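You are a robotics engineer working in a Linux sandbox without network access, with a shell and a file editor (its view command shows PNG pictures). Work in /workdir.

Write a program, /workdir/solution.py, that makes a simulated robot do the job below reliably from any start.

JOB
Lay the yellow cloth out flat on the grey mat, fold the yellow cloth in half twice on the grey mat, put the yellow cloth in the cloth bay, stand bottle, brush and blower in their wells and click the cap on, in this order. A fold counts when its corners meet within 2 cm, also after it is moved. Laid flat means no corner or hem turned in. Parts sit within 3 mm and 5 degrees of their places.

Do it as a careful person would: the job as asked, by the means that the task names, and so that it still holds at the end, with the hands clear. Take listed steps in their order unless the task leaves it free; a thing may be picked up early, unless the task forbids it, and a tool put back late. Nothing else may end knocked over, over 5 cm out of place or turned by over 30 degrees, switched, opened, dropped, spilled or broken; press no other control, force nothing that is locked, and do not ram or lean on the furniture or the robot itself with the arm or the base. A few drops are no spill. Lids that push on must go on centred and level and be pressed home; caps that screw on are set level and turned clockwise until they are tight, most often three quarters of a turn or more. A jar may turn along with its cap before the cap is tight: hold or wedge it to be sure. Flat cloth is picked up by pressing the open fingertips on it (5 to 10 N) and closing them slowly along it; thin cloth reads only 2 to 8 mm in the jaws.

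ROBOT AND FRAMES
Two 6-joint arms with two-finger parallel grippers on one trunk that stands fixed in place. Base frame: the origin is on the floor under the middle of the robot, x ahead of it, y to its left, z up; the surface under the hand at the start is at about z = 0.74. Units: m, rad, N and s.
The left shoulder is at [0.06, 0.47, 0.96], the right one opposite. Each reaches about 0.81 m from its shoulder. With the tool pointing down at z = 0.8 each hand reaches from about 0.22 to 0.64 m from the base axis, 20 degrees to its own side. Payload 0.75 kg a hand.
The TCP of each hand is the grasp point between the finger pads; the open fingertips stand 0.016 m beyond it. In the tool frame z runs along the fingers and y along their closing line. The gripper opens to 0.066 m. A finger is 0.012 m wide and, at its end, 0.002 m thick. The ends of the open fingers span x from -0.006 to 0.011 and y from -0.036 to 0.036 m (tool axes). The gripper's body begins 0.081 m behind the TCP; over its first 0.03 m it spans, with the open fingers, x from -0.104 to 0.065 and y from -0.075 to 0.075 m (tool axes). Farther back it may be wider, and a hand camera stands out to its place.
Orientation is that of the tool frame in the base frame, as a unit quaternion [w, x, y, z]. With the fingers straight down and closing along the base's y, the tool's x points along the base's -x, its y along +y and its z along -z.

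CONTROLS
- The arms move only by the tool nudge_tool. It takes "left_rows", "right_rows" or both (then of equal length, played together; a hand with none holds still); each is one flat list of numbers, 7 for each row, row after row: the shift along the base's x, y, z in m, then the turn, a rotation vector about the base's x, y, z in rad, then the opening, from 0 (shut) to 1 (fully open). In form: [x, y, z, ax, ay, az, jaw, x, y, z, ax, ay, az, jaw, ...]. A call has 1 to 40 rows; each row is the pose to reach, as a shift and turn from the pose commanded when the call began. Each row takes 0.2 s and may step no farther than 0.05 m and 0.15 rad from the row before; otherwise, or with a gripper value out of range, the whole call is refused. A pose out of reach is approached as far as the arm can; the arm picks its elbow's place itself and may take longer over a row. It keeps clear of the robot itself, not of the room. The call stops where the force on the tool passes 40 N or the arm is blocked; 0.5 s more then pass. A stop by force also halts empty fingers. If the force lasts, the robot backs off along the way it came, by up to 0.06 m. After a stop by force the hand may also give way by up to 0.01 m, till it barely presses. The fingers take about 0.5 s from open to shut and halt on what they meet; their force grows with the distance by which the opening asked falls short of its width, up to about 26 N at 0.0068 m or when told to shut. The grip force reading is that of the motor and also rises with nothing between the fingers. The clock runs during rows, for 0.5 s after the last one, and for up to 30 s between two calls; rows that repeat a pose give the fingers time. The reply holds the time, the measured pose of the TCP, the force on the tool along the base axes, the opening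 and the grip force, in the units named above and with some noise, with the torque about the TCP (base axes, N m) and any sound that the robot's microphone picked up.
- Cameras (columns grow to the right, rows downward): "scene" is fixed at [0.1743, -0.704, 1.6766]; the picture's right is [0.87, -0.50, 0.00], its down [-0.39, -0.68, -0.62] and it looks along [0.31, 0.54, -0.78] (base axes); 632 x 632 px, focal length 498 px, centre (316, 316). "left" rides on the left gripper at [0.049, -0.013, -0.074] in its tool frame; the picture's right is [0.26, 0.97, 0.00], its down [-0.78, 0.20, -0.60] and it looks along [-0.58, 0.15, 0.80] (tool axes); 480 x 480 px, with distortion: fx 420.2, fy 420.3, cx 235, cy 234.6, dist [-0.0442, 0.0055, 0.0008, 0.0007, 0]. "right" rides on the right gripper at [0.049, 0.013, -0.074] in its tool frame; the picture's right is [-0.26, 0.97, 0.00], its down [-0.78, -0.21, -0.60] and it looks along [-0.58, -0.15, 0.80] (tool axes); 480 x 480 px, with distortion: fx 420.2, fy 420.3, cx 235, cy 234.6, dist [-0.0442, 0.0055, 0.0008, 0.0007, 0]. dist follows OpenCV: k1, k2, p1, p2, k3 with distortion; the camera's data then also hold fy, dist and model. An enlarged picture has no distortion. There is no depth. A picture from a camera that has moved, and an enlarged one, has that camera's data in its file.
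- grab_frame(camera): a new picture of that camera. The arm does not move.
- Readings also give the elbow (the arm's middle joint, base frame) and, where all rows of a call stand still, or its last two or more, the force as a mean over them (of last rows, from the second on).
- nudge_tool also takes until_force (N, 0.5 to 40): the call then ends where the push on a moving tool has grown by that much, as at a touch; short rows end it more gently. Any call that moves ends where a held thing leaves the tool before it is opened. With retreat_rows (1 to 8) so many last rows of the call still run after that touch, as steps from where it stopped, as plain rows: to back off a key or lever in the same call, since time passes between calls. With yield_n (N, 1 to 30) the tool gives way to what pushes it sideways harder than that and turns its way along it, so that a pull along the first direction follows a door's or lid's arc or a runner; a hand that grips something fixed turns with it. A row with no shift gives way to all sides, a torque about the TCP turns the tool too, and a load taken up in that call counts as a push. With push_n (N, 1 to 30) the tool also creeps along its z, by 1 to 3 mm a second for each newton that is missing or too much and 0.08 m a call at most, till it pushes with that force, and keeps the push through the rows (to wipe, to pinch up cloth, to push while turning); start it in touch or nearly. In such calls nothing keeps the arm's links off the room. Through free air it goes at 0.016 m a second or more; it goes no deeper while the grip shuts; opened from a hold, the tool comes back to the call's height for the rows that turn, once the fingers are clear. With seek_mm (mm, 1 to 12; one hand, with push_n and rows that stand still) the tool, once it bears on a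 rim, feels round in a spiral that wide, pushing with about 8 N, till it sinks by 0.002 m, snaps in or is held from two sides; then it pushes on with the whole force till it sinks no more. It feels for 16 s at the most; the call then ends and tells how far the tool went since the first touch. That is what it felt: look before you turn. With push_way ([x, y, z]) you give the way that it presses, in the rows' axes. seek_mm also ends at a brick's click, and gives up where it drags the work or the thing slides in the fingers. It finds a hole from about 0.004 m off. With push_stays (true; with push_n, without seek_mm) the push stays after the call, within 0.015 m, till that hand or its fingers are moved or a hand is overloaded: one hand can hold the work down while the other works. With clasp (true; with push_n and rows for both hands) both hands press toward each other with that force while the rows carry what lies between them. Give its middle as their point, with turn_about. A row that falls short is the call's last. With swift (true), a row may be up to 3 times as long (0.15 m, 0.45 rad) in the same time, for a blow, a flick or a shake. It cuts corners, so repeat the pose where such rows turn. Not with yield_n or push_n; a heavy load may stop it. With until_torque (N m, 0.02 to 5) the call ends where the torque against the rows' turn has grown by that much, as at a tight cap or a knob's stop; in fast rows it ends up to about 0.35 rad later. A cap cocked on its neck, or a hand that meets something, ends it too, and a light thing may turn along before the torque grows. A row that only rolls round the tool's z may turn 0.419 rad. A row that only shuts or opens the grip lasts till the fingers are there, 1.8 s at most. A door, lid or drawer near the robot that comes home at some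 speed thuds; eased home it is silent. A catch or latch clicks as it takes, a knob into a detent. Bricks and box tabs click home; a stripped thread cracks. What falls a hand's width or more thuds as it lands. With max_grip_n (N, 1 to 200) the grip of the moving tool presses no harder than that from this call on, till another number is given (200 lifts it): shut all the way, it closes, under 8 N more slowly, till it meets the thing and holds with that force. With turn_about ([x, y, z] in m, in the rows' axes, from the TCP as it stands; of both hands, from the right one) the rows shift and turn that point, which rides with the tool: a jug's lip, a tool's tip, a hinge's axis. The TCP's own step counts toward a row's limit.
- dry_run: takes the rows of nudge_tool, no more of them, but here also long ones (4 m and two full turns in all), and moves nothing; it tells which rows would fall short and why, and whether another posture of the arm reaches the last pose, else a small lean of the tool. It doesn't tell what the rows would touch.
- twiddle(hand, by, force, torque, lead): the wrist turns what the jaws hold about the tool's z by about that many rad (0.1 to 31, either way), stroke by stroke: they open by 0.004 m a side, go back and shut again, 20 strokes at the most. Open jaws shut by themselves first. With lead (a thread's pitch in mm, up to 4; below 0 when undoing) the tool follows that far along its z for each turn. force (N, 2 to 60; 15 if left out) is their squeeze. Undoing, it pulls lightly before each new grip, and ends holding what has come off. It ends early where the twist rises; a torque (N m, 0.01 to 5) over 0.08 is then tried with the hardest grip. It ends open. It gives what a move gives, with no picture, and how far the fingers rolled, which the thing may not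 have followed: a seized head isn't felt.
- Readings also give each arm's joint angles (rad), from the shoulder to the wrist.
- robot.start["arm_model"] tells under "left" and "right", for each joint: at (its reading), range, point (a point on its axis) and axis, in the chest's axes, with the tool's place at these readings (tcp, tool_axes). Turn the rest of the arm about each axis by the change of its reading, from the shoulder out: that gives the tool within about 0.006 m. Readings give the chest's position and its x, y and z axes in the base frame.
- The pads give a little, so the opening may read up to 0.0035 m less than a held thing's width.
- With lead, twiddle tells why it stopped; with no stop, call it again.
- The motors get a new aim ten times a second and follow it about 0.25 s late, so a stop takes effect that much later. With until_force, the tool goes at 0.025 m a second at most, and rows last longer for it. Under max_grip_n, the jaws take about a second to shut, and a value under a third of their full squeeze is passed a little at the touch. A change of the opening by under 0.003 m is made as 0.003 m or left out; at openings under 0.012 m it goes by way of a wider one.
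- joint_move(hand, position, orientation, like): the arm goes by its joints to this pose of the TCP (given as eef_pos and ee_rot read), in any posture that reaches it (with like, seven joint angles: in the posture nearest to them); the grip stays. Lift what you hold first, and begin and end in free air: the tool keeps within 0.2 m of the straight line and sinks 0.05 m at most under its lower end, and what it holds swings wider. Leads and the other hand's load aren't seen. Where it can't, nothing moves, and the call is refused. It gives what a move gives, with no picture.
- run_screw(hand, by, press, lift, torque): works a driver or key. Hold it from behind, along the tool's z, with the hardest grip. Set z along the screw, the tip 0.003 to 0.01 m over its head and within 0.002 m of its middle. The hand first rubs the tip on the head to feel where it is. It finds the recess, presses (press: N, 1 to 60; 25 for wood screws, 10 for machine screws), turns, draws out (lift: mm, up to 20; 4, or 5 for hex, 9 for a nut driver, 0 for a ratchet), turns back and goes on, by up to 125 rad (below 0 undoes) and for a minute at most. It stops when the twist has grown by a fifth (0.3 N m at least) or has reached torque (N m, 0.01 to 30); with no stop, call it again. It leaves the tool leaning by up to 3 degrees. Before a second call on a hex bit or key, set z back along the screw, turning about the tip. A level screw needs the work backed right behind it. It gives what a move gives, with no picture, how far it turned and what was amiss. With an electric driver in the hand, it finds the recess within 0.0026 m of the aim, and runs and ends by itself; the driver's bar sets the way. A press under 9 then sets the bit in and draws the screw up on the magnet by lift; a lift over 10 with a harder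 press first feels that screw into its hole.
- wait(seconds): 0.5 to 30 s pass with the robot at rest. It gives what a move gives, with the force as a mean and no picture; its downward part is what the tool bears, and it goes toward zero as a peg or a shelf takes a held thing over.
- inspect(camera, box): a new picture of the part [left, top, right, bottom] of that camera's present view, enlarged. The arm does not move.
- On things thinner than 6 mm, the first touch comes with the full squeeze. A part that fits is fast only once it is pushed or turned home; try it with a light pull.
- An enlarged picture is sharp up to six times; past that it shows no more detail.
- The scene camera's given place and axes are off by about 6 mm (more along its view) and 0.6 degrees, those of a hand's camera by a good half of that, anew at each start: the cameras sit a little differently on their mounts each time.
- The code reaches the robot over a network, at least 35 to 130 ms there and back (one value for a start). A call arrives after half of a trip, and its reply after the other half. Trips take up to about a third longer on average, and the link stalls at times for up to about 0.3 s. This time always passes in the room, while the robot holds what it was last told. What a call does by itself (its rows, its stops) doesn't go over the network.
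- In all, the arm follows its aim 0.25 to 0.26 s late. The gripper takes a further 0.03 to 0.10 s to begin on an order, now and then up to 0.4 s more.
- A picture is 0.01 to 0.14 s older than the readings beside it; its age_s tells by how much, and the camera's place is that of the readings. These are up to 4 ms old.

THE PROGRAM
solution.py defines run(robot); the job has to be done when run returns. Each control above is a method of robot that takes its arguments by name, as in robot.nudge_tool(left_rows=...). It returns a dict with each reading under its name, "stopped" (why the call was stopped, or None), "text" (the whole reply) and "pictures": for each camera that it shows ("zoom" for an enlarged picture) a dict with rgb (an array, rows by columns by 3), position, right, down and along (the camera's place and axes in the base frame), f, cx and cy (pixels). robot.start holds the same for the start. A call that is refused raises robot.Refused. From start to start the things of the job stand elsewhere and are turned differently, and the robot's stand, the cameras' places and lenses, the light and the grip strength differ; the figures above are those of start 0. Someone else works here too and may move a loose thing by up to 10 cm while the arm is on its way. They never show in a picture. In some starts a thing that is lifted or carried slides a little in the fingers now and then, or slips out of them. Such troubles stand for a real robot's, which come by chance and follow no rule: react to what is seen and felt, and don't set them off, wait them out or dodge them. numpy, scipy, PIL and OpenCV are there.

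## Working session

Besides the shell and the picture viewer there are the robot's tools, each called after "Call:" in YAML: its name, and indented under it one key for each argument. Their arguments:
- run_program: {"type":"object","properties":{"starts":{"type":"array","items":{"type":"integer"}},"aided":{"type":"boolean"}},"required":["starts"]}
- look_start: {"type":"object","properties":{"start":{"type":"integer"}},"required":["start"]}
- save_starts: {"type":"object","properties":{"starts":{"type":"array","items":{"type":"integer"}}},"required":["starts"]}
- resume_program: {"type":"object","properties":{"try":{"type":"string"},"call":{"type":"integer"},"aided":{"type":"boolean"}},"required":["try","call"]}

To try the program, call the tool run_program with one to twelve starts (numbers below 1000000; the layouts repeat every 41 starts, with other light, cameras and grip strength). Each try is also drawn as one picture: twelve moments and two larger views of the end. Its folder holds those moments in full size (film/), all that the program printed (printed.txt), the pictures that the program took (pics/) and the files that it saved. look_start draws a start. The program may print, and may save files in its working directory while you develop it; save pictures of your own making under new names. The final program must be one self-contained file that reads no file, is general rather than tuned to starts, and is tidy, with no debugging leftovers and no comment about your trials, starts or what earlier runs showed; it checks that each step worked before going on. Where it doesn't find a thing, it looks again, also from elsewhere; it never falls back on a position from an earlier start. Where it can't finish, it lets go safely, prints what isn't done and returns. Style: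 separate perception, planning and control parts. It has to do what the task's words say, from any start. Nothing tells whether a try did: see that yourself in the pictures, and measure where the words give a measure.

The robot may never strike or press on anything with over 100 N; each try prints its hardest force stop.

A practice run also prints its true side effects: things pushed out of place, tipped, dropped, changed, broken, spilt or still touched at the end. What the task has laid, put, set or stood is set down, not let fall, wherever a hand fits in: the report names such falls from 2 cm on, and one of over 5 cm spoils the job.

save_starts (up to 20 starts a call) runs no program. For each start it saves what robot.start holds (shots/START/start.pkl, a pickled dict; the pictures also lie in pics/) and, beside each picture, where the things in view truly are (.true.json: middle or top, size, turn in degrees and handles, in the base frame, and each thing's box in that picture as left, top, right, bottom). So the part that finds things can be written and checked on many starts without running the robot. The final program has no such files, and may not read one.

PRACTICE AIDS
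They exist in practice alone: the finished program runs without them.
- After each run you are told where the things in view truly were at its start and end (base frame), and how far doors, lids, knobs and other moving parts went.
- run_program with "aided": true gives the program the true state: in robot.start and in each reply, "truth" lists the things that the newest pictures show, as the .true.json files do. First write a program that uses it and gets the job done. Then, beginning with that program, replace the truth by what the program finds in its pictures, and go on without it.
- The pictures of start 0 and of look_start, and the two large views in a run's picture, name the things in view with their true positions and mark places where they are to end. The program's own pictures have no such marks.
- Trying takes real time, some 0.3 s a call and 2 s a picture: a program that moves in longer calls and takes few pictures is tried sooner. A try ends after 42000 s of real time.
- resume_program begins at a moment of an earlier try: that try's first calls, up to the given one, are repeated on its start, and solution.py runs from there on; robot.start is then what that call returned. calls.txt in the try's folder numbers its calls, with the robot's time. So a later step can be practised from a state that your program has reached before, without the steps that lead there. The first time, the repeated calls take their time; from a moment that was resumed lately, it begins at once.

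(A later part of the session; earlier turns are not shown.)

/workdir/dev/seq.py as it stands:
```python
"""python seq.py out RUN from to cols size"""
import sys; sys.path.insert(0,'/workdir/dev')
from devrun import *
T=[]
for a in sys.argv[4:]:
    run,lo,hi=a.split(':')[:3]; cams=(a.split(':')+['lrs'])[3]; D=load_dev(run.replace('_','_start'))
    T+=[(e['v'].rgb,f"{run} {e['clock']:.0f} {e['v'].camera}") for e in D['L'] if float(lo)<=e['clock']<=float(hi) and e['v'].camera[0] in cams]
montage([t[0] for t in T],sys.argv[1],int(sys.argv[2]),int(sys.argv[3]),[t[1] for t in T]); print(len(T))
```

```bash
cd /workdir; cat src/m_control.py; grep -n "def plough" -A32 src_048/n_cloth.py; grep -n "def plan_plough" -A30 src_048/l_plan_cloth.py
```

```text
# ======================================================================================================
# Control: moving the arms and taking pictures
# ======================================================================================================
class Rig:
    """The robot. It follows paths of joint readings, with each joint's aim led by its sag and friction."""
    ROW_TIME, ROW_SHIFT, ROW_TURN, CALL_ROWS = 0.2, 0.048, 0.145, 40
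    LEAD = 0.9  # the share of a joint's friction by which its aim leads it

    def __init__(self, robot):
        self.robot = robot
        self.calibration = self.room = None
        self.slack = {hand: np.zeros(6) for hand in HANDS}  # where each aim lies within its joint's friction, -1 to 1
        self.load = {hand: None for hand in HANDS}
        self.sounds = []
        self.read(robot.start)
        self.jaw = {hand: float(np.clip(self.opening[hand] / JAW_SPAN, 0, 1)) for hand in HANDS}

    def read(self, reply):
        self.reply, self.clock = reply, reply["clock"]
        self.listen(reply)
        self.joints = {hand: read_joints(hand, reply) for hand in HANDS}
        if "commanded pose is now the measured one" in (reply.get("stopped") or ""):
            self.slack = {hand: -np.divide(*servo_lead(hand, self.joints[hand])) / self.LEAD for hand in HANDS}
        self.opening = {hand: reply[hand + "_opening"] for hand in HANDS}
        self.force = {hand: np.array(reply.get(hand + "_mean force", reply[hand + "_wrist_force"])) for hand in HANDS}

    def listen(self, reply):
        if reply.get("heard"):
            self.sounds.append(str(reply["heard"]))

    def arm(self, hand):
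        return self.calibration.arm[hand] if self.calibration else ArmModel(hand, np.zeros(18))

    def tool(self, hand):
        return self.arm(hand).tool(self.joints[hand])

    def tip(self, hand):
        return self.tool(hand)(TIP)

    def view(self, camera, picture):
        view = View(camera, picture, self.joints, self.opening)
        if self.calibration:
            view.pose = self.calibration.camera_pose(view)
        return view

    def look(self, camera, box=None):
        if box is None:
            reply = self.robot.grab_frame(camera=camera)
        else:
            reply = self.robot.inspect(camera=camera, box=[int(round(edge)) for edge in box])
        self.listen(reply)
        return self.view(camera, next(iter(reply["pictures"].values())))

    def magnify(self, view, point):
        """An enlarged picture of a point that the camera's last picture shows."""
        middle = np.clip(view.project(point), 40, view.size - 41)
        return self.look(view.camera, [*(middle - 40), *(middle + 40)])

    def wait(self, seconds):
        self.read(self.robot.wait(seconds=seconds))

    def bend(self, hand):
        """Take an arm out of its fully stretched posture, in which the tool cannot be steered: raise it, then let the forearm down."""
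        for step in ([0, -0.45, 0, 0, 0, 0], [0, 0.06, 0.6, 0, -0.25, 0]):
            q = self.joints[hand] + step
            pose, angles = forward(hand, q), q * [SIDE[hand], 1, 1, SIDE[hand], 1, SIDE[hand]]
            self.read(self.robot.joint_move(hand=hand, position=pose.p.tolist(), like=np.insert(angles, 2, 0).tolist(),
                                            orientation=np.roll(Rotation.from_matrix(pose.r).as_quat(), 1).tolist()))

    def aim(self, hand, q):
        sag, friction = servo_lead(hand, q)
        return q + sag + self.LEAD * friction * self.slack[hand]

    def timed(self, paths, speed):
        """The paths at one point a row, eased in and out."""
        costs = []
        for hand, path in paths.items():
            poses = [forward(hand, q) for q in path]
            gaps = np.array([a.gap(b) for a, b in zip(poses, poses[1:])])
            costs += [gaps[:, 0] / speed, gaps[:, 1] / min(0.65, 8 * speed), np.abs(np.diff(path, axis=0)).max(1) / 0.9]
        clock = np.r_[0, np.cumsum(np.max(costs, 0) / self.ROW_TIME + 1e-6)]
        ramp = 2.5 if speed > 0.06 else 1.0
        for count in range(1, 2000):
            pace = np.minimum(1, np.minimum(np.arange(count) + 1, count - np.arange(count)) / ramp)
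            if pace.sum() >= clock[-1]:
                break
        places = np.interp(np.cumsum(pace) / pace.sum() * clock[-1], clock, np.arange(len(clock)))
        return {hand: resample(path, places) for hand, path in paths.items()}

    def play(self, tracks, jaws=None, **options):
        """Send the hands through joint readings, one a row. `jaws`: an opening for each row, by hand."""
        count = len(next(iter(tracks.values())))
        aims = {}
        for hand, track in tracks.items():
            last = self.joints[hand]
            aims[hand] = [np.r_[self.aim(hand, last), self.jaw[hand]]]
            for q, jaw in zip(track, (jaws or {}).get(hand, [self.jaw[hand]] * count)):
                self.slack[hand] = np.clip(self.slack[hand] + (q - last) / 0.0012, -1, 1)
                aims[hand].append(np.r_[self.aim(hand, q), jaw])
                last = q
        places = [0.0]
        for k in range(count):
            gaps = np.array([forward(hand, rows[k]).gap(forward(hand, rows[k + 1])) for hand, rows in aims.items()])
            pieces = int((gaps / [self.ROW_SHIFT, self.ROW_TURN]).max()) + 1
            places += list(k + np.arange(1, pieces + 1) / pieces)
        aims = {hand: resample(rows, places) for hand, rows in aims.items()}
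        for first in range(0, len(places) - 1, self.CALL_ROWS):
            rows = {}
            for hand, part in aims.items():
                origin = forward(hand, part[first])
                rows[hand] = [(pose.p - origin.p, rot_log(pose.r @ origin.r.T), row[6])
                              for row in part[first + 1:first + 1 + self.CALL_ROWS] for pose in [forward(hand, row)]]
            if self.send(rows, **options):
                break
        return self.reply["stopped"]

    def send(self, rows, **options):
        """One call with rows of (shift, turn, opening) by hand. Gives why it was stopped, or None."""
        flat = {hand + "_rows": [float(v) for shift, turn, jaw in part for v in (*shift, *turn, np.clip(jaw, 0, 1))]
                for hand, part in rows.items()}
        self.read(self.robot.nudge_tool(**flat, **options))
        for hand, part in rows.items():
            self.jaw[hand] = float(part[-1][2])
        return self.reply["stopped"]

    def follow(self, paths, speed=0.2, hold=0, jaws=None, **options):
        """Follow paths together; `jaws` are openings taken up on the way."""
        tracks = {hand: np.vstack([track] + [track[-1]] * hold) for hand, track in self.timed(stretch_paths(paths), speed).items()}
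        rows = {hand: [jaw] * len(tracks[hand]) for hand, jaw in (jaws or {}).items()}
        return self.play(tracks, rows, **options)

    def glide(self, poses, speed=0.15, **options):
        """Move along straight lines. `poses`: for each hand a list of the same length."""
        last, counts = {hand: self.tool(hand) for hand in poses}, []
        for stage in zip(*poses.values()):
            counts.append(max(steps_between(last[hand], pose) for hand, pose in zip(poses, stage)))
            last = dict(zip(poses, stage))
        paths = {hand: straight_path(self.arm(hand), self.joints[hand], way, counts) for hand, way in poses.items()}
        if any(path is None for path in paths.values()):
            raise Failed("a pose is out of reach")
        return self.follow(paths, speed, **options)

    def shift(self, shifts, speed, jaws=None):
        """Shift each hand by the first of its shifts that it can reach; failing that, as far as the arm gets."""
        poses = {hand: next(([pose] for by in options for pose in [self.tool(hand).shifted(by)]
                             if straight_path(self.arm(hand), self.joints[hand], [pose]) is not None), None)
                 for hand, options in shifts.items()}
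        try:
            if None not in poses.values():
                return self.glide(poses, speed, jaws=jaws)
        except Failed:
            pass
        return self.send({hand: [(t * options[0], LEVEL, (jaws or self.jaw)[hand]) for t in np.linspace(0.2, 1, 5)]
                          for hand, options in shifts.items()})

    def withdraw(self, hands, by=0.055):
        """Draw the hands back along their fingers, and towards their shoulders if reach demands it."""
        self.shift({hand: [by * (share * unit(at_height(SHOULDER[hand] - tool.p, 0)) - tool.r[:, 2]) for share in np.arange(0, 1.6, 0.2)]
                    for hand in hands for tool in [self.tool(hand)]}, 0.08)

    def route(self, goals):
        """Stages of paths to the goals: both hands at once if they pass each other, else one after the other."""
        choices = [tee(free_paths(self.room, hand, self.joints[hand], goal, self.opening[hand], self.load[hand]), 1)[0]
                   for hand, goal in goals.items()]
        least = min(0.02, self.room.arms_apart(self.joints) - 0.003, self.room.arms_apart({**self.joints, **goals}) - 0.003)
        for count in (1, None):
            for paths in product(*(islice(copy(choice), count) for choice in choices)):
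                paths = dict(zip(goals, paths))
                for groups in ([list(goals)], [[hand] for hand in goals], [[hand] for hand in reversed(goals)]):
                    joints, stages, gap = dict(self.joints), [], np.inf
                    for group in groups:
                        stages.append(stretch_paths({hand: paths[hand] for hand in group}))
                        for step in zip(*stages[-1].values()):
                            joints.update(zip(group, step))
                            gap = min(gap, self.room.arms_apart(joints))
                    if gap >= least:
                        return stages
        return None

    def travel(self, goals, speed=0.22, jaws=None, **options):
        """Go to joint readings by a free way, if need be by way of the resting poses."""
        if not goals:
            return
        stages = self.route(goals)
        for hand in goals:
            detour = None if stages else self.route({hand: resting_joints(self.room, hand)})
            if detour:
                self.follow(detour[0], speed)
                stages = self.route(goals)
        if not stages:
            raise Failed("the arms have no free way")
        for stage in stages:
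            if self.follow(stage, speed, jaws={hand: jaw for hand, jaw in (jaws or {}).items() if hand in stage}, **options):
                raise Failed("an arm was stopped on its way: " + self.reply["stopped"])

    def settle(self, poses, within=0.001, tries=4):
        """Correct the hands' poses in free air until they are there."""
        for _ in range(tries):
            goals = {hand: self.arm(hand).joints(pose, self.joints[hand]) for hand, pose in poses.items()
                     if np.dot(self.tool(hand).gap(pose), [1, 0.06]) > within}
            goals = {hand: np.array([q, q]) for hand, q in goals.items() if q is not None}
            if not goals:
                break
            self.play(goals)

    def grip(self, jaws, rows=1, **options):
        """Bring the jaws to these openings, evenly over so many rows, with the arms still."""
        return self.send({hand: [(np.zeros(3), np.zeros(3), value) for value in np.linspace(self.jaw[hand], jaw, rows + 1)[1:]]
                          for hand, jaw in jaws.items()}, **options)

    def sight(self, targets, distance, **how):
        """Pictures of a target from each named hand."""
        goals = {}
        for hand, target in targets.items():
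            others = {**self.joints, **goals} if goals or len(targets) == 1 else None
            goal = plan_view(self.room, hand, target, distance, others, load=self.load[hand], **how)
            if goal is not None:
                goals[hand] = goal
        return self.look_from(goals)

    def look_from(self, goals):
        """Take the hands to these joint readings, and a picture from each."""
        self.travel(goals, hold=1, jaws={hand: 1.0 for hand in goals if self.load[hand] is None})
        return [self.learn(hand) for hand in goals]

    def learn(self, hand):
        """A picture from a hand. As long as the case is untouched, it also improves the calibration."""
        view = self.look(hand)
        if self.room.pushed_case is None:
            self.calibration.add(view)
        return view

    def rest(self, *hands):
        self.travel({hand: resting_joints(self.room, hand) for hand in hands})
280:    def plough(self, square, places):
281-        """Sweep what is turned over at these places on the rim outwards."""
282-        rig, places = self.rig, sorted(places, key=lambda place: -square.lack[place])
283-        while places:
284-            holds, outs, joints = {}, {}, None
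285-            for place in list(places):
286-                hand = HANDS[int(square.rim[place][1] < square.pose.p[1])]
287-                hold = None if hand in holds else plan_plough(self.room, hand, square, place, joints)
288-                if hold or not holds:
289-                    places.remove(place)
290-                if hold:
291-                    holds[hand], outs[hand] = hold, square.outward(place)
292-                    joints = {**rig.joints, hand: rig.arm(hand).joints(hold.pose)}
293-            if holds:
294-                self.approach(holds, {hand: 0.0 for hand in holds})
295-                self.touch(holds, {hand: 0.0 for hand in holds}, 5.0)
296-                self.slide_jaws({hand: -out for hand, out in outs.items()}, 1.0, 12, lean=-self.plough_lean, push_n=6.0, push_way=[0, 0, -1])
297-                rig.shift({hand: [0.035 * UP, 0.02 * UP] for hand in holds}, 0.08)
298-
299-    def on_mat(self, points):
300-        return np.abs(self.calibration.mat.inv()(points)[:, :2]).max() < MAT_HALF
301-
302-    def spread(self):
303-        """Lay the cloth and tidy it, again and again, until it is flat on the mat. Gives its outline."""
304-        steps, way, trailing = [], 1, 0
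305-        for _ in range(self.rounds):
306-            outline = self.outline()
307-            square = Square(outline, way * AHEAD) if outline.area > 0.62 * CLOTH_SIDE ** 2 else None
308-            square = square if square is not None and square.support > 0.3 else None
309-            try:
310-                if square is None or len(steps) >= 9 or square.support < 0.42 or square.lack.max() > (0.06 if steps else 0.11):
311-                    steps, way, trailing = [], 1, 0
312-                    self.spread_once(outline, square)
227:def plan_plough(room, hand, square, place, joints=None):
228-    """A hold from which one fingertip can sweep out to a place on the rim while the other holds the cloth; or None."""
229-    out = square.outward(place)
230-    start = square.rim[place] - np.clip(2 * square.lack[place] + 0.024, 0.056, 0.09) * out
231-    home = bearing(start - SHOULDER[hand])
232-    facing = home + wrap(bearing(out) + np.pi / 2 - home, np.pi)
233-    for tilt in sorted(np.arange(-0.5, 0.9, 0.1), key=abs):
234-        first = Hold(start, facing, tilt * heading(facing))
235-        last = first.at(start + JAW_SPAN / 2 * out)
236-        if all(room.admits(hand, pose, opening, 0.005, joints) is not None
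237-               for hold, opening in ((last, JAW_SPAN), (first, 0.0)) for pose in (hold.pose, hover_over(hold))):
238-            return first
239-    return None
240-
241-
242-class Clamp:
243-    """A hand that comes from the side, for a grip on the cloth's two faces.
244-
245-    The fingers lean by `lean` to the bearing `azimuth`; with `roll` at a quarter turn, one is over the other."""
246-
247-    def __init__(self, tip, azimuth, lean, roll):
248-        self.tip, self.azimuth, self.lean, self.roll = tip, azimuth, lean, roll
249-        self.pose = Hold(tip, azimuth + roll, lean * heading(azimuth)).pose
250-
251-    @staticmethod
252-    def of(hand, pose):
253-        hold = Hold.of(hand, pose)
254-        return Clamp(hold.tip, bearing(hold.lean), norm(hold.lean), wrap(hold.facing - bearing(hold.lean)))
255-
256-
257-class Scoop:
```

```bash
cd /workdir/dev; cat f2tab.py | head -40; ls /workdir/runs | awk -F_ '{print $1}' | uniq -c | tail -14 | tr '\n' ' '; for r in /workdir/runs/067_*; do echo $r | sed 's/.*runs.//'; grep -h -E "F1 far|clamped:|meet:|down far|out far|F2 max|BAY max" $r/log.txt | cut -c1-190; done
```

```text
import sys,re,glob; import numpy as np
R=[]
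for p in sorted(glob.glob('/workdir/runs/'+sys.argv[1]+'_start*')):
    log=open(p+'/log.txt').read()
    for m in re.finditer(r"F1 far/near (\[.*?\]) (\[.*?\])",log):
        t=log[m.end():]; nx=t.find('F1 far/near'); t=t if nx<0 else t[:nx]
        dn=re.search(r"down far (\[\[.*?\]\]) near (\[\[.*?\]\]) near-tip (\[\[.*?\]\])",t); o=re.search(r"out far (\[\[.*?\]\]) near (\[\[.*?\]\])",t); F=re.search(r"F2 max (\d+) near-far (\[.*?\])",t); c=re.search(r"clamped: near-seen (\[\[.*?\]\]) moved (\[\[.*?\]\]) near-tip (\[\[.*?\]\])",t); f2=re.search(r"f2 (\{.*\})",t)
        if not(dn and o and F and c and f2): continue
        A=lambda s:np.array(eval(s)); f,n=A(m[1]),A(m[2]); tip=A(dn[2])[0]-A(dn[3])[0]; on,of=A(o[2]),A(o[1]); v=eval(f2[1]); ct=A(c[3])
        print(p[14:].replace('start',''),'F1',f,n,'out far',of[1]-of[0],'near',on[1]-on[0],'tip',tip[:2],'fin-tip',A(F[2])[:2]-tip[:2],'tail',v['tail'],'ct',ct.mean(0).round()[:2],'max',F[1])
        R.append(np.r_[f,n,of[1]-of[0],on[1]-on[0],A(F[2])[:2]-tip[:2],v['tail'],v['first'][:2],ct.mean(0)[:2]])
R=np.array(R); np.set_printoptions(linewidth=200,suppress=True,precision=1); print(len(R)); print(np.median(R,0)); print(1.48*np.median(np.abs(R-np.median(R,0)),0)); np.save('/tmp/f2.npy',R)
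     12 052      12 053       1 055       1 056       1 057       1 058       1 059       1 060       1 061      12 062       8 064       1 065       8 066      12 067 067_start125
[162 268] F1 far/near [1, -1, 9] [-1, 10, 13] sheet [312, 161, 320, 148] 16 excess 22 162
[181 293] clamped: depth 14 moved [[8, 3, 3], [2, -4, 9]] near-tip [[-17, 8, -4], [-23, 11, 15]] 0.0025
[192 315] meet: miss [10, -4] true [9, -7] near-far [-22, 2, 29] z 19
[194 317] meet: miss [9, -8] true [9, -11] near-far [-22, 5, 26] z 16
[196 318] meet: miss [9, -8] true [9, -11] near-far [-21, 5, 25] z 14
[198 319] meet: miss [9, -8] true [9, -12] near-far [-22, 6, 23] z 14
[200 320] down far [[-1, 0, 6], [1, 0, 8]] near [[-20, -2, 29], [-24, 14, 31]] near-tip [[15, 4, 16], [11, 19, 18]] [0.0025, 0.0021]
[207 330] out far [[-2, 0, 2], [2, 0, 4]] near [[-10, 7, 12], [-15, 22, 1]] near-tip [[43, 5, -47], [39, 20, -58]] [0.0168, 0.017]
[212 345] F2 max 28 near-far [-10, 16, 3] sheet [151, 174, 176, 155] 18 excess 25 212
[262 393] BAY max 19 [69, 62, 756] outline [-94, -95] [72, 73] excess 17 262
067_start127
[188 300] F1 far/near [-3, 3, 1] [-4, 3, 5] sheet [314, 161, 319, 139] 11 excess 15 188
[208 328] clamped: depth 14 moved [[4, -5, 5], [5, -4, 5]] near-tip [[-15, 12, -1], [-18, 16, 4]] 0.008
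[219 349] meet: miss [-1, -4] true [-3, -1] near-far [-69, -58, 16] z 18
[221 350] meet: miss [-1, -1] true [-3, 3] near-far [-67, -59, 14] z 15
[222 350] down far [[2, -1, 8], [-2, 1, 9]] near [[-131, -108, 16], [-3, -10, 29]] near-tip [[-109, -88, 1], [19, 10, 14]] [0.0024, 0.0022]
[229 360] out far [[2, -1, 4], [-2, 1, 5]] near [[-132, -108, 16], [9, -5, 18]] near-tip [[-86, -132, -50], [55, -29, -48]] [0.0168, 0.0164]
[234 374] F2 max 174 near-far [-63, -55, 13] sheet [155, 165, 155, 153] 21 excess 29 234
[284 423] BAY max 19 [61, 71, 765] outline [-90, -91] [73, 73] excess 8 284
067_start135
[216 315] F1 far/near [-2, 1, 1] [-3, 2, 6] sheet [315, 159, 321, 150] 14 excess 19 216
[236 342] clamped: depth 14 moved [[10, 3, 4], [4, -2, 8]] near-tip [[-15, 14, -6], [-24, 11, 4]] 0.0024
[248 366] meet: miss [7, 1] true [10, -2] near-far [-16, -7, 26] z 18
[250 367] meet: miss [6, 1] true [6, -3] near-far [-13, -6, 22] z 15
[252 368] meet: miss [6, 1] true [6, -4] near-far [-13, -5, 23] z 14
[254 369] meet: miss [6, 1] true [7, -4] near-far [-13, -5, 23] z 14
[256 370] down far [[2, 0, 4], [-2, 0, 5]] near [[-12, -10, 30], [-13, 1, 26]] near-tip [[19, 2, 15], [18, 13, 11]] [0.0024, 0.002]
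[263 380] out far [[2, 0, 2], [-2, 0, 3]] near [[-9, -3, 32], [-12, 10, 10]] near-tip [[46, -34, -34], [44, -21, -56]] [0.0168, 0.016]
[268 394] F2 max 32 near-far [-11, 3, 19] sheet [163, 179, 147, 154] 18 excess 26 268
[318 444] BAY max 17 [73, 63, 759] outline [-80, -93] [81, 72] excess 6 318
067_start137
[147 240] F1 far/near [-5, 9, 4] [-4, 9, 1] sheet [317, 152, 318, 154] 9 excess 12 147
[166 267] clamped: depth 16 moved [[8, 0, 14], [8, -1, 21]] near-tip [[-17, 12, 7], [-21, 20, 15]] 0.0024
[177 288] meet: miss [9, -2] true [13, -12] near-far [-30, 6, 38] z 20
[179 289] meet: miss [6, -1] true [10, -11] near-far [-26, 5, 31] z 15
[181 290] meet: miss [3, -2] true [10, -13] near-far [-27, 7, 31] z 15
[183 291] meet: miss [2, -2] true [11, -13] near-far [-27, 7, 30] z 14
[184 291] down far [[1, -4, 2], [-1, 4, 9]] near [[-25, 0, 35], [-30, 15, 37]] near-tip [[11, 5, 21], [5, 20, 23]] [0.0024, 0.0021]
[191 300] out far [[2, -4, 1], [-2, 4, 1]] near [[-16, 25, 8], [-5, 25, 4]] near-tip [[37, 16, -53], [48, 16, -57]] [0.0168, 0.0164]
[196 315] F2 max 35 near-far [-7, 26, 5] sheet [161, 171, 157, 154] 13 excess 18 196
[245 361] BAY max 24 [82, 58, 757] outline [-80, -98] [86, 70] excess 11 245
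067_start142
[169 276] F1 far/near [3, -5, 6] [3, 10, 2] sheet [320, 165, 319, 140] 9 excess 13 169
[188 307] clamped: depth 14 moved [[11, -1, 12], [11, -2, 21]] near-tip [[-15, 8, 3], [-12, 17, 14]] 0.0026
[199 329] meet: miss [6, -2] true [10, -5] near-far [-27, 3, 24] z 19
[201 330] meet: miss [4, -1] true [6, -3] near-far [-22, 1, 20] z 15
[203 331] meet: miss [4, 0] true [6, -3] near-far [-23, 1, 19] z 14
[205 332] meet: miss [4, 1] true [6, -2] near-far [-23, 0, 18] z 13
[207 334] down far [[-1, 2, 4], [1, -2, 7]] near [[-15, -6, 22], [-29, 5, 28]] near-tip [[16, 9, 8], [1, 20, 14]] [0.0023, 0.0023]
[214 343] out far [[-2, 2, 4], [2, -2, 4]] near [[-10, 1, 10], [-23, 13, 12]] near-tip [[46, -27, -58], [33, -15, -56]] [0.0168, 0.0162]
[219 358] F2 max 30 near-far [-16, 8, 7] sheet [165, 180, 155, 155] 7 excess 27 219
[268 407] BAY max 11 [67, 71, 760] outline [-91, -83] [71, 75] excess 11 268
067_start144
067_start147
[215 291] F1 far/near [-3, -2, 8] [0, 7, 11] sheet [316, 162, 323, 151] 8 excess 11 215
[234 316] clamped: depth 14 moved [[7, -1, 7], [5, -3, 7]] near-tip [[-18, 4, 1], [-20, 9, 12]] 0.0026
[245 336] meet: miss [7, -2] true [6, -5] near-far [-15, -2, 19] z 19
[247 337] meet: miss [1, -1] true [0, -4] near-far [-9, -4, 16] z 14
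[248 337] down far [[1, 1, 4], [-1, -1, 10]] near [[-5, -9, 21], [-13, 2, 25]] near-tip [[20, 4, 7], [12, 15, 11]] [0.0025, 0.0022]
[255 346] out far [[0, 1, 3], [0, -1, 7]] near [[-6, 0, 13], [-8, 10, 7]] near-tip [[42, -32, -52], [41, -21, -58]] [0.017, 0.0164]
[260 361] F2 max 14 near-far [-7, 5, 5] sheet [157, 174, 168, 155] 10 excess 21 260
[309 405] BAY max 10 [84, 57, 759] outline [-84, -97] [89, 73] excess 7 309
067_start148
[272 374] F1 far/near [0, -1, 4] [1, 8, 4] sheet [319, 163, 319, 141] 10 excess 15 272
[291 400] clamped: depth 14 moved [[13, 6, 4], [3, -2, 16]] near-tip [[-13, 16, -3], [-22, 16, 13]] 0.0025
[303 423] meet: miss [9, -3] true [9, -3] near-far [-24, -4, 31] z 20
[305 424] meet: miss [2, 1] true [2, 0] near-far [-16, -6, 26] z 14
[306 424] down far [[0, 0, 5], [0, 0, 6]] near [[-15, -16, 32], [-18, 3, 31]] near-tip [[12, 1, 18], [9, 20, 17]] [0.0025, 0.002]
[313 434] out far [[-1, 0, 1], [1, 0, 3]] near [[-6, -4, 19], [-8, 9, 5]] near-tip [[43, -24, -44], [42, -11, -58]] [0.0169, 0.0161]
[318 449] F2 max 19 near-far [-7, 3, 10] sheet [156, 167, 162, 155] 7 excess 14 318
[368 499] BAY max 16 [68, 70, 760] outline [-89, -85] [71, 73] excess 5 368
067_start155
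067_start157
067_start160
[183 316] F1 far/near [-3, 5, 1] [-2, 10, 0] sheet [316, 153, 318, 153] 9 excess 12 183
[203 344] clamped: depth 14 moved [[4, 0, 15], [13, -3, 26]] near-tip [[-16, 13, 7], [-9, 20, 18]] 0.0024
[214 365] meet: miss [5, -2] true [12, -12] near-far [-29, 12, 34] z 21
[216 367] meet: miss [5, 1] true [7, -8] near-far [-23, 8, 26] z 13
[218 368] meet: miss [3, 0] true [3, -8] near-far [-19, 7, 28] z 14
[220 369] meet: miss [-1, 0] true [0, -9] near-far [-16, 8, 27] z 14
[221 369] down far [[1, -3, 1], [-1, 3, 3]] near [[-10, 3, 26], [-22, 13, 32]] near-tip [[14, 12, 12], [2, 22, 18]] [0.0024, 0.002]
[228 378] out far [[1, -3, 1], [-1, 3, 4]] near [[-11, 16, 14], [-13, 25, 3]] near-tip [[38, -19, -50], [36, -10, -61]] [0.0168, 0.0168]
[233 393] F2 max 31 near-far [-11, 21, 6] sheet [164, 194, 156, 149] 10 excess 41 233
[283 442] BAY max 13 [67, 60, 757] outline [-89, -98] [71, 70] excess 15 283
067_start162
```

```bash
cd /workdir/dev; cat devrun.py | head -150
```

```text
"""logging harness around src"""
import sys,time,traceback; sys.path.insert(0,'/workdir/dev')
from exp import *
import lib
class Log:
    def __init__(s,robot):
        s.robot=robot; s.truth={}; s.L=[]; s.t0=time.time(); s.f=open('log.txt','w'); s.g=open('trace.txt','w'); s.clock=0; s.n=0; s.stage='start'; s.rig=None; s.events=[]; s.calls=[dict(k={},r={a:b for a,b in robot.start.items() if a.startswith(('left','right','clock'))})]
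        s.note(robot.start)
        for n in ('nudge_tool','wait','grab_frame','inspect','joint_move')[:4+hasattr(robot,'joint_move')]:
            def wrapf(f):
                def g(**k):
                    r=f(**k); s.n+=1; s.note(r); s.trace(k,r); return r
                return g
            setattr(robot,n,wrapf(getattr(robot,n)))
        look=Rig.look
        def look2(rig,cam,box=None):
            v=look(rig,cam,box); s.L.append(dict(v=v,stage=s.stage,n=s.n,clock=s.clock,truth=dict(s.truth))); return v
        Rig.look=look2
    def note(s,r):
        s.clock=r.get('clock',s.clock)
        for t in r.get('truth') or []: s.truth[t['name']]=t
        if r.get('stopped'): s.p('STOP',r['stopped'])
        for k in r:
            if 'sound' in k or 'hear' in k: s.p('SOUND',k,r[k])
        if any(x in r.get('text','') for x in ('click','thud','sound','heard')): s.p('TEXT',[l for l in r['text'].split('\n') if any(x in l for x in ('click','thud','sound','heard'))],[k for k in r if not k.startswith(('left','right'))])
    def trace(s,k,r):
        if 'left_wrist_force' in r: s.calls.append(dict(n=s.n,k=k,r={a:b for a,b in r.items() if a.startswith(('left','right','clock','stopped'))}))
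        if 'left_wrist_force' in r: print(s.n,'%.1f'%s.clock,{a:(len(b)//7 if a.endswith('rows') else b) for a,b in k.items()},*[(h[0],r3(r[h+'_eef_pos']),[round(x) for x in r[h+'_wrist_force']],r[h+'_opening']) for h in HANDS],r.get('stopped') or '',file=s.g,flush=True)
    def p(s,*a): print('[%d %.0f]'%(s.n,s.clock),' '.join(map(str,a)).replace('np.float64','').replace('np.True_','True').replace('np.False_','False'),file=s.f,flush=True)
    def P(s,*a): s.p(*a); print('[%.0f]'%s.clock,*a)
    def mine(s,p): return s.rig.calibration.case(np.array(p)-np.r_[s.bay,0])
    def cloth(s):
        t=s.truth['yellow cloth']; return s.mine(t['own_corners']),t['lies_open']
    def wrap(s,cls,name,after=None,before=None):
        f=getattr(cls,name)
        def g(self,*a,**k):
            if before: before(self,*a,**k)
            try: r=f(self,*a,**k)
            except Exception as e: s.p(name,'raised',repr(e)); raise
            if after: after(self,r,*a,**k)
            return r
        setattr(cls,name,g)
    def zoom(s,c,r=.3):
        v=s.scene; px=v.project(c); h=min(r*v.focal[0]/norm(c-v.pose.p),315); px=np.clip(px,h,631-h)
        return s.rig.look('scene',[px[0]-h,px[1]-h,px[0]+h,px[1]+h])
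    def save(s):
        out=[]
        for e in s.L:
            d=e['v'].__dict__.copy(); d['pose']=(d['pose'].p,d['pose'].r); d['read']=(d['read'].p,d['read'].r); d['rgb']=cv2.imencode('.png',d['rgb'])[1].tobytes()
            out.append({**{k:v for k,v in e.items() if k!='v'},'view':d})
        pickle.dump(s.calls,open('calls.pkl','wb'))
        if s.rig is None or s.rig.room is None: return
        cal=s.rig.calibration; lf=s.rig.room.leaflet
        pickle.dump(dict(L=out,cal=(cal.rough,cal.errors,cal.covariance),bay=getattr(s,'bay',None),events=s.events,leaflet=(lf.p,lf.r)),open('dev.pkl','wb'))
        print('real',round(time.time()-s.t0))
def load_dev(run):
    D=pickle.load(open(f'/workdir/runs/{run}/dev.pkl','rb'))
    cal=Calibration(D['cal'][0][:3],D['cal'][0][3:]); cal.adopt(D['cal'][1]); cal.covariance=D['cal'][2]; D['cal']=cal
    for e in D['L']:
        v=View.__new__(View); v.__dict__.update(e['view']); v.pose=Pose(*v.pose); v.read=Pose(*v.read); v.rgb=cv2.imdecode(np.frombuffer(v.rgb,np.uint8),1); e['v']=v
    D['mine']=lambda p: cal.case(np.array(p)-np.r_[D['bay'],0])
    return D
def dev_start(d,rig,parts=True):
    d.rig=rig; d.bay=np.array(d.truth['cloth bay']['top'][:2]); d.views=views=survey(rig); cal=rig.calibration
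    d.scene=[v for v in views if v.camera=='scene'][0]; lf=rig.room.leaflet
    d.p('doubt',[round(cal.doubt(h,cal.mat([0,.1*-SIDE[h],.78]))*1000,1) for h in HANDS],len(views),len(cal.sightings),'leaflet',r3(cal.mat.inv()(lf.p)),round(np.degrees(bearing(lf.r[:,0]))))
    if parts: true_parts(d)
def true_shape(C):
    """side lengths, skew in degrees, heights"""
    K=C[np.argsort([bearing(c-C.mean(0)) for c in C])]; D=norm((K[:2]-K[2:])[:,:2])
    return 'sides',r3(norm((K-np.roll(K,-1,0))[:,:2])),'skew %.1f'%np.degrees((D[0]-D[1])/CLOTH_SIDE/2**.5),'z',r3(K[:,2]-TABLE),'at',r3(C.mean(0)[:2])
def watch_cloth(d):
    def state(): C,o=d.cloth(); return r3(C),o
    def held(w): 
        C=d.cloth()[0]; return {h[0]:(int(norm(C-w.rig.tip(h)).argmin()),r3(norm(C-w.rig.tip(h)).min()),r3(w.rig.tip(h)),w.rig.opening[h]) for h in w.held}
    d.held=held
    def after_outline(w,o,*a,**k):
        C,op=d.cloth(); d.events.append(dict(kind='outline',stage=d.stage,n=d.n,points=o.points,known=o.known,centre=o.centre,area=o.area,C=C,open=op,tips=[(t.index,t.point,t.out,t.angles) for t in o.tips]))
        if d.stage=='spread' and o.area>.7*CLOTH_SIDE**2: d.p('outline area %.2f'%(o.area/CLOTH_SIDE**2),'open',op,*true_shape(C))
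        else: d.p('outline area %.2f'%(o.area/CLOTH_SIDE**2),state(),[(round(t.score,2),int(norm(C-t.point).argmin()),r3(norm((C-t.point)[:,:2]).min())) for t in o.tips if t.score>.2])
        if d.stage!='spread':
            sh=Sheet(o); d.p('   sheet',r3(sh.sides),'ragged',r3(sh.ragged),'blunt',r3(sh.blunt))
    d.wrap(ClothWork,'outline',after_outline)
    d.wrap(Square,'faults',lambda q,r,a:d.p('   square support %.2f skew %.1f'%(q.support,np.degrees(q.skew)),'corners',r3(q.lack[::16]),'faults',{int(k):r3(q.lack[k]) for k in r}))
    d.wrap(ClothWork,'pinch',lambda w,r,*a,**k:d.p('pinched',held(w),state()),lambda w,holds,jaws,*a,**k:d.p('pinch',{h[0]:(r3(x.tip),round(x.facing,2),round(norm(x.lean),2),jaws[h]) for h,x in holds.items()}))
    d.wrap(ClothWork,'carry',lambda w,r,*a,**k:d.p('carried',held(w),state()))
    d.wrap(ClothWork,'stretch',lambda w,r,*a,**k:d.p('stretched',r3(r),held(w)))
    d.wrap(ClothWork,'release',lambda w,r,*a,**k:d.p('released',state()))
    def laid(w,r,*a,**k): d.p('ACT spread_once',{a:round(float(b),3) for a,b in getattr(w,'v',{}).items() if np.ndim(b)==0}); w.v={}
    d.wrap(ClothWork,'spread_once',laid)
    d.wrap(ClothWork,'draw',lambda w,r,o,q,m:d.p('ACT draw',r3((m-q.pose.p)[:2])))
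    d.wrap(ClothWork,'unskew',lambda w,r,o,q,s:d.p('ACT unskew %.1f'%np.degrees(s)))
    d.wrap(ClothWork,'stroke',None,lambda w,S:d.p('stroke',{h[0]:(r3(a.tip[:2]),r3(b.tip[:2]),round(norm(a.lean),2)) for h,(a,b) in S.items()}))
    d.wrap(ClothWork,'pinch_edge',lambda w,r,*a,**k:d.p('pinched',held(w),state()),lambda w,*a:d.p('pinch edge',state()))
    d.wrap(ClothWork,'scoop',lambda w,r,h,s,k:(d.p('scooped',h,r3(w.rig.tip(h)),w.rig.opening[h],state()),w.rig.look(h)))
    def hang(rig,r,*a,**k):
        if d.work.held: d.p('hang',held(d.work),state()); d.zoom(np.mean([rig.tip(h) for h in d.work.held],0)-.1*UP,.27)
    d.wrap(Rig,'wait',hang)
def misses(C):
    D=norm(C[:,None]-C[None]); return r3(D[np.triu_indices(4,1)])

def dev_resume(d,rig,run):
    """take the calibration of an earlier try"""
    d.rig=rig
    if isinstance(run,int): cal=load_cal(run); d.bay=cal.bay; pic=pickle.load(open(f'/workdir/dev/cal_{run}.pkl','rb'))[4]; lf=None
    else: D=load_dev(run); cal=D['cal']; d.bay=D['bay']; lf=Pose(*D['leaflet'])
    rig.calibration=cal; rig.room=Room(cal)
    for h in HANDS:
        if d.robot.start[h+'_grasp_force']>5: rig.jaw[h]=0.
    if lf is not None: rig.room.leaflet,rig.room.leaflet_half=lf,LEAFLET_HALF+.02
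    d.scene=rig.look('scene'); true_parts(d)
    if not isinstance(run,int): cal.grey=mat_grey([e['v'] for e in D['L'] if e['stage']=='start'][:12],cal)
def watch_parts(d):
    def true(n):
        t=d.truth.get(FULL[n]); 
        return (d.mine(t['centre']),round(t['tilt'],1)) if t else (np.zeros(3),None)
    def err(part): c,tilt=true(part.name); return 'err',(np.round((part.middle-c)*1e4)/10).tolist(),'tilt',tilt,'seen',round(np.degrees(np.arccos(np.clip(part.axis[2],-1,1))),1)
    d.perr=err
    def case_err(w):
        t=d.truth['cloth bay']; c=d.mine(t['top']); return r3((w.room.case.p-c)[:2]),r3((c-w.calibration.case.p)[:2])
    d.wrap(PartWork,'examine',lambda w,r,n:d.p('examined',n,r3(w.calibration.case.inv()(r.middle)[:2]),*err(r)))
    d.wrap(PartWork,'search',lambda w,r,n:d.P('searched',n,*err(r)))
    d.wrap(PartWork,'pick',lambda w,r,g:d.p('picked',g.part.name,'pitch',g.pitch,'opening',w.rig.opening['right'],w.rig.reply['right_grasp_force'],'held',r3(w.held.p)))
    d.wrap(PartWork,'look_in_hand',lambda w,r,p,lifted=True:d.p('in hand' if lifted else 'gripped','case',case_err(w),(np.round(w.held.p*1e4)/10).tolist(),*err(Part(p.name,w.rig.tool('right')@w.held))))
    d.wrap(PartWork,'let_go',lambda w,r,g:d.p('let go',g.part.name,r3(w.calibration.case.inv()(w.room.parts[g.part.name].pose.p))))
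    d.wrap(PartWork,'sits',lambda w,r,n,*a:d.P('sits',n,r,'true',(np.round((true(n)[0]-seat_of(w.room,n).middle)*1e4)/10).tolist(),true(n)[1]))
    d.wrap(PartWork,'find_case',lambda w,r:d.p('case',case_err(w)))
    d.wrap(PartWork,'press_cap'); d.wrap(PartWork,'sink'); d.wrap(PartWork,'set_aside')
```

```bash
cd /workdir; grep -E "^\[?(18[3-9]|19[0-9]|200) " runs/067_start125/trace.txt | cut -c1-260 | head -30; sed -n 1,187p src/b_kin.py | grep -n "def " 
```

```text
184 299.6 {'right_rows': 5} ('l', [309, -12, 755], [2, -2, 0], 0.0025) ('r', [314, -141, 774], [-5, -8, 5], 0.036) 
185 300.6 {'right_rows': 2} ('l', [309, -12, 756], [2, -3, 0], 0.0025) ('r', [315, -139, 771], [-2, -4, 5], 0.036) 
186 301.6 {'right_rows': 2} ('l', [309, -12, 756], [1, -3, 0], 0.0025) ('r', [314, -141, 760], [2, 3, 4], 0.036) 
187 302.8 {'right_rows': 3, 'push_n': 6.0, 'push_way': [0, 0, -1]} ('l', [309, -11, 756], [1, -2, 0], 0.0025) ('r', [314, -141, 759], [-4, -4, 20], 0.0365) 
188 305.8 {'right_rows': 9} ('l', [309, -11, 756], [0, -2, 1], 0.0025) ('r', [315, -126, 756], [6, 7, 0], 0.002) 
189 308.0 {'left_rows': 8, 'right_rows': 8} ('l', [309, -6, 759], [7, -10, -8], 0.0023) ('r', [318, -131, 767], [2, 2, 4], 0.002) 
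190 313.0 {'left_rows': 21, 'right_rows': 21} ('l', [524, -22, 814], [-9, 9, 6], 0.0025) ('r', [532, -144, 826], [-10, -3, 5], 0.002) 
191 315.2 {'left_rows': 8, 'right_rows': 8} ('l', [551, -27, 763], [-6, 5, 7], 0.0025) ('r', [559, -142, 779], [-13, -6, 5], 0.0021) 
193 316.6 {'left_rows': 3, 'right_rows': 3} ('l', [561, -32, 759], [-10, 5, 10], 0.0025) ('r', [568, -147, 774], [-14, -4, 5], 0.0021) 
195 318.0 {'left_rows': 3, 'right_rows': 3} ('l', [567, -37, 758], [-8, 5, 8], 0.0025) ('r', [575, -153, 775], [-15, -4, 5], 0.0021) 
197 319.2 {'left_rows': 2, 'right_rows': 2} ('l', [568, -36, 757], [9, -6, -7], 0.0025) ('r', [575, -153, 775], [11, 4, -4], 0.0021) 
199 320.3 {'left_rows': 2, 'right_rows': 2} ('l', [566, -36, 756], [5, -3, -7], 0.0025) ('r', [575, -154, 770], [16, 6, -8], 0.0021) 
13:def unit(v):
18:def norm(v):
22:def at_height(xy, z):
27:def bearing(v):
31:def heading(angle):
35:def wrap(angle, period=2 * np.pi):
39:def box_distance(points, box, top):
46:def rot_y(a):
51:def rot_z(a):
56:def rot_exp(v):
60:def rot_log(r):
67:    def __init__(self, p, r):
70:    def __matmul__(self, other):
73:    def __call__(self, points):
76:    def inv(self):
79:    def shifted(self, by):
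82:    def towards(self, other, t):
85:    def gap(self, other):
91:def camera_mount(hand):
101:def tool_turn(facing, tilt=0.0, roll=0.0):
106:def arm_frames(hand, q):
121:def forward(hand, q):
125:def inverse(hand, pose, like=None):
141:def read_joints(hand, reply):
148:def within_limits(q):
152:def servo_lead(hand, q):
171:    def __init__(self, hand, errors):
178:    def tool(self, q):
181:    def true_tool(self, q, read):
184:    def joints(self, pose, like=None):
```

```bash
cd /workdir; for r in runs/062_*; do echo $r | sed 's/.*runs.//'; grep -h -E "F1 far|meet:|down far|F2 max|BAY max" $r/log.txt | sed -E 's/^\[[0-9 ]*\] //; s/far \[\[.*\]\] near \[\[.*\]\] near-tip/near-tip/; s/sheet.*excess/excess/; s/outline.*excess/excess/' | tr '\n' '|' | sed 's/meet: //g; s/, /,/g' | cut -c1-520; echo; done; grep -n "overhang =" src_06*/n_cloth.py; ls -d src_*
```

```text
062_start102
F1 far/near [-14,12,17] [-4,6,7] excess 11 181|down near-tip [[13,8,12],[9,21,15]] [0.0022,0.0022]|F2 max 21 near-far [0,-2,13] excess 14 227|BAY max 20 [62,82,762] excess 14 255|

062_start108

062_start111
F1 far/near [3,1,2] [2,9,9] excess 22 199|down near-tip [[18,6,11],[6,17,15]] [0.0024,0.0024]|F2 max 13 near-far [-1,-1,6] excess 12 246|BAY max 21 [80,84,758] excess 17 274|

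062_start119
F1 far/near [-1,-4,3] [-1,7,1] excess 12 172|down near-tip [[13,7,19],[5,16,23]] [0.0027,0.0021]|F2 max 16 near-far [5,0,8] excess 13 220|BAY max 15 [75,79,757] excess 14 248|

062_start121
F1 far/near [2,0,2] [-1,3,5] excess 15 210|down near-tip [[19,10,10],[17,15,11]] [0.0026,0.0021]|F2 max 17 near-far [11,-7,-1] excess 18 275|BAY max 31 [84,70,763] excess 26 313|

062_start82

062_start83
F1 far/near [-3,-3,3] [1,4,0] excess 10 193|down near-tip [[15,8,16],[6,16,22]] [0.003,0.0023]|F2 max 38 near-far [13,-26,11] excess 29 242|BAY max 49 [77,67,760] excess 46 270|

062_start84
F1 far/near [-2,-4,8] [4,2,14] excess 15 261|down near-tip [[13,11,12],[10,13,12]] [0.0025,0.0019]|F2 max 17 near-far [3,2,8] excess 19 308|BAY max 10 [79,81,756] excess 5 335|

062_start85
F1 far/near [9,10,11] [-1,6,1] excess 11 187|down near-tip [[18,8,18],[1,22,19]] [0.0026,0.0019]|F2 max 35 near-far [19,-17,3] excess 20 235|BAY max 51 [67,74,761] excess 41 263|

062_start88
F1 far/near [1,-1,2] [2,2,3] excess 14 197|down near-tip [[15,7,16],[6,17,16]] [0.0022,0.0022]|F2 max 18 near-far [3,-4,10] excess 14 243|BAY max 34 [74,84,762] excess 32 270|

062_start91
F1 far/near [2,-1,1] [6,6,5] excess 16 231|down near-tip [[20,5,15],[1,15,16]] [0.0025,0.0019]|F2 max 29 near-far [9,-10,9] excess 25 278|BAY max 32 [64,82,759] excess 15 306|

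062_start92

src_067/n_cloth.py:419:        overhang = 0.025 * way + (0.01 + left.depth / 2) * across  # of the held corners beyond the left fingertips, in the end
src_048
src_049
src_051
src_052
src_053
src_062
src_067
```

```bash
cd /workdir; grep -E "^(19[5-9]|20[0-9]|21[0-8]) " runs/067_start127/trace.txt | cut -c1-220; cd dev; python seq.py /tmp/a.png 4 380 067_127:205:224:ls
```

```text
195 312.2 {'right_rows': 2} ('l', [330, 23, 802], [-2, 3, 4], 0.03) ('r', [319, -45, 764], [-6, -5, 8], 0.0504) 
196 313.4 {'right_rows': 3, 'push_n': 6.0, 'push_way': [0, 0, -1]} ('l', [330, 23, 802], [-2, 3, 4], 0.03) ('r', [320, -44, 764], [-5, -6, 10], 0.0504) 
197 315.2 {'right_rows': 3} ('l', [330, 23, 802], [-2, 3, 4], 0.03) ('r', [321, -43, 764], [-4, -5, 9], 0.0342) 
198 317.4 {'left_rows': 4} ('l', [327, 19, 775], [-5, 6, 4], 0.03) ('r', [322, -43, 764], [-1, -1, 7], 0.0364) 
199 318.9 {'left_rows': 2} ('l', [330, 17, 765], [-7, 12, 11], 0.0296) ('r', [322, -42, 764], [-2, -2, 9], 0.0362) 
200 319.7 {'left_rows': 1} ('l', [330, 16, 766], [-6, 12, 10], 0.0298) ('r', [322, -42, 764], [-2, -2, 8], 0.0362) 
201 321.1 {'left_rows': 4} ('l', [333, -6, 765], [-5, 15, 12], 0.0298) ('r', [322, -42, 764], [-3, -3, 9], 0.0362) 
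202 322.1 {'left_rows': 2} ('l', [324, -16, 766], [-5, 9, 5], 0.03) ('r', [322, -42, 764], [-2, -2, 9], 0.0362) 
203 323.9 {'left_rows': 6} ('l', [323, -8, 759], [3, -5, -2], 0.008) ('r', [323, -42, 764], [-2, -2, 8], 0.0362) 
205 325.0 {'right_rows': 2} ('l', [323, -8, 759], [3, -4, -2], 0.008) ('r', [320, -45, 764], [6, 10, -8], 0.0364) 
206 326.0 {'right_rows': 1} ('l', [324, -7, 759], [3, -4, -1], 0.008) ('r', [320, -45, 764], [7, 8, -5], 0.066) 
207 327.8 {'right_rows': 6} ('l', [324, -7, 759], [2, -3, -2], 0.008) ('r', [317, -71, 810], [8, 9, -7], 0.066) 
209 332.3 {'right_rows': 18} ('l', [323, -7, 758], [1, -2, 0], 0.008) ('r', [318, -137, 813], [1, 2, 5], 0.066) 
211 333.9 {'right_rows': 4} ('l', [323, -6, 758], [1, -2, 0], 0.008) ('r', [317, -138, 777], [2, 2, 5], 0.036) 
212 334.9 {'right_rows': 2} ('l', [323, -6, 758], [2, -1, -1], 0.008) ('r', [317, -138, 772], [-5, -7, 5], 0.036) 
213 335.7 {'right_rows': 1} ('l', [323, -6, 758], [1, -1, -1], 0.008) ('r', [318, -137, 763], [-6, -8, 4], 0.036) 
214 336.9 {'right_rows': 3, 'push_n': 6.0, 'push_way': [0, 0, -1]} ('l', [323, -6, 758], [1, -1, -1], 0.008) ('r', [318, -136, 762], [-8, -12, 18], 0.0372) 
215 339.3 {'right_rows': 9} ('l', [323, -6, 758], [0, -1, 0], 0.008) ('r', [321, -122, 762], [6, 6, -1], 0.0022) 
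216 341.3 {'left_rows': 7, 'right_rows': 7} ('l', [323, -2, 764], [5, -9, -8], 0.008) ('r', [322, -135, 766], [3, 3, 4], 0.0022) 
217 346.6 {'left_rows': 22, 'right_rows': 22} ('l', [542, 4, 822], [-11, 8, 6], 0.0024) ('r', [537, -143, 822], [-13, -4, 3], 0.0022) 
218 348.9 {'left_rows': 8, 'right_rows': 8} ('l', [568, -2, 769], [-10, 9, 7], 0.0024) ('r', [563, -140, 782], [-15, -6, 6], 0.0022) 
8
```

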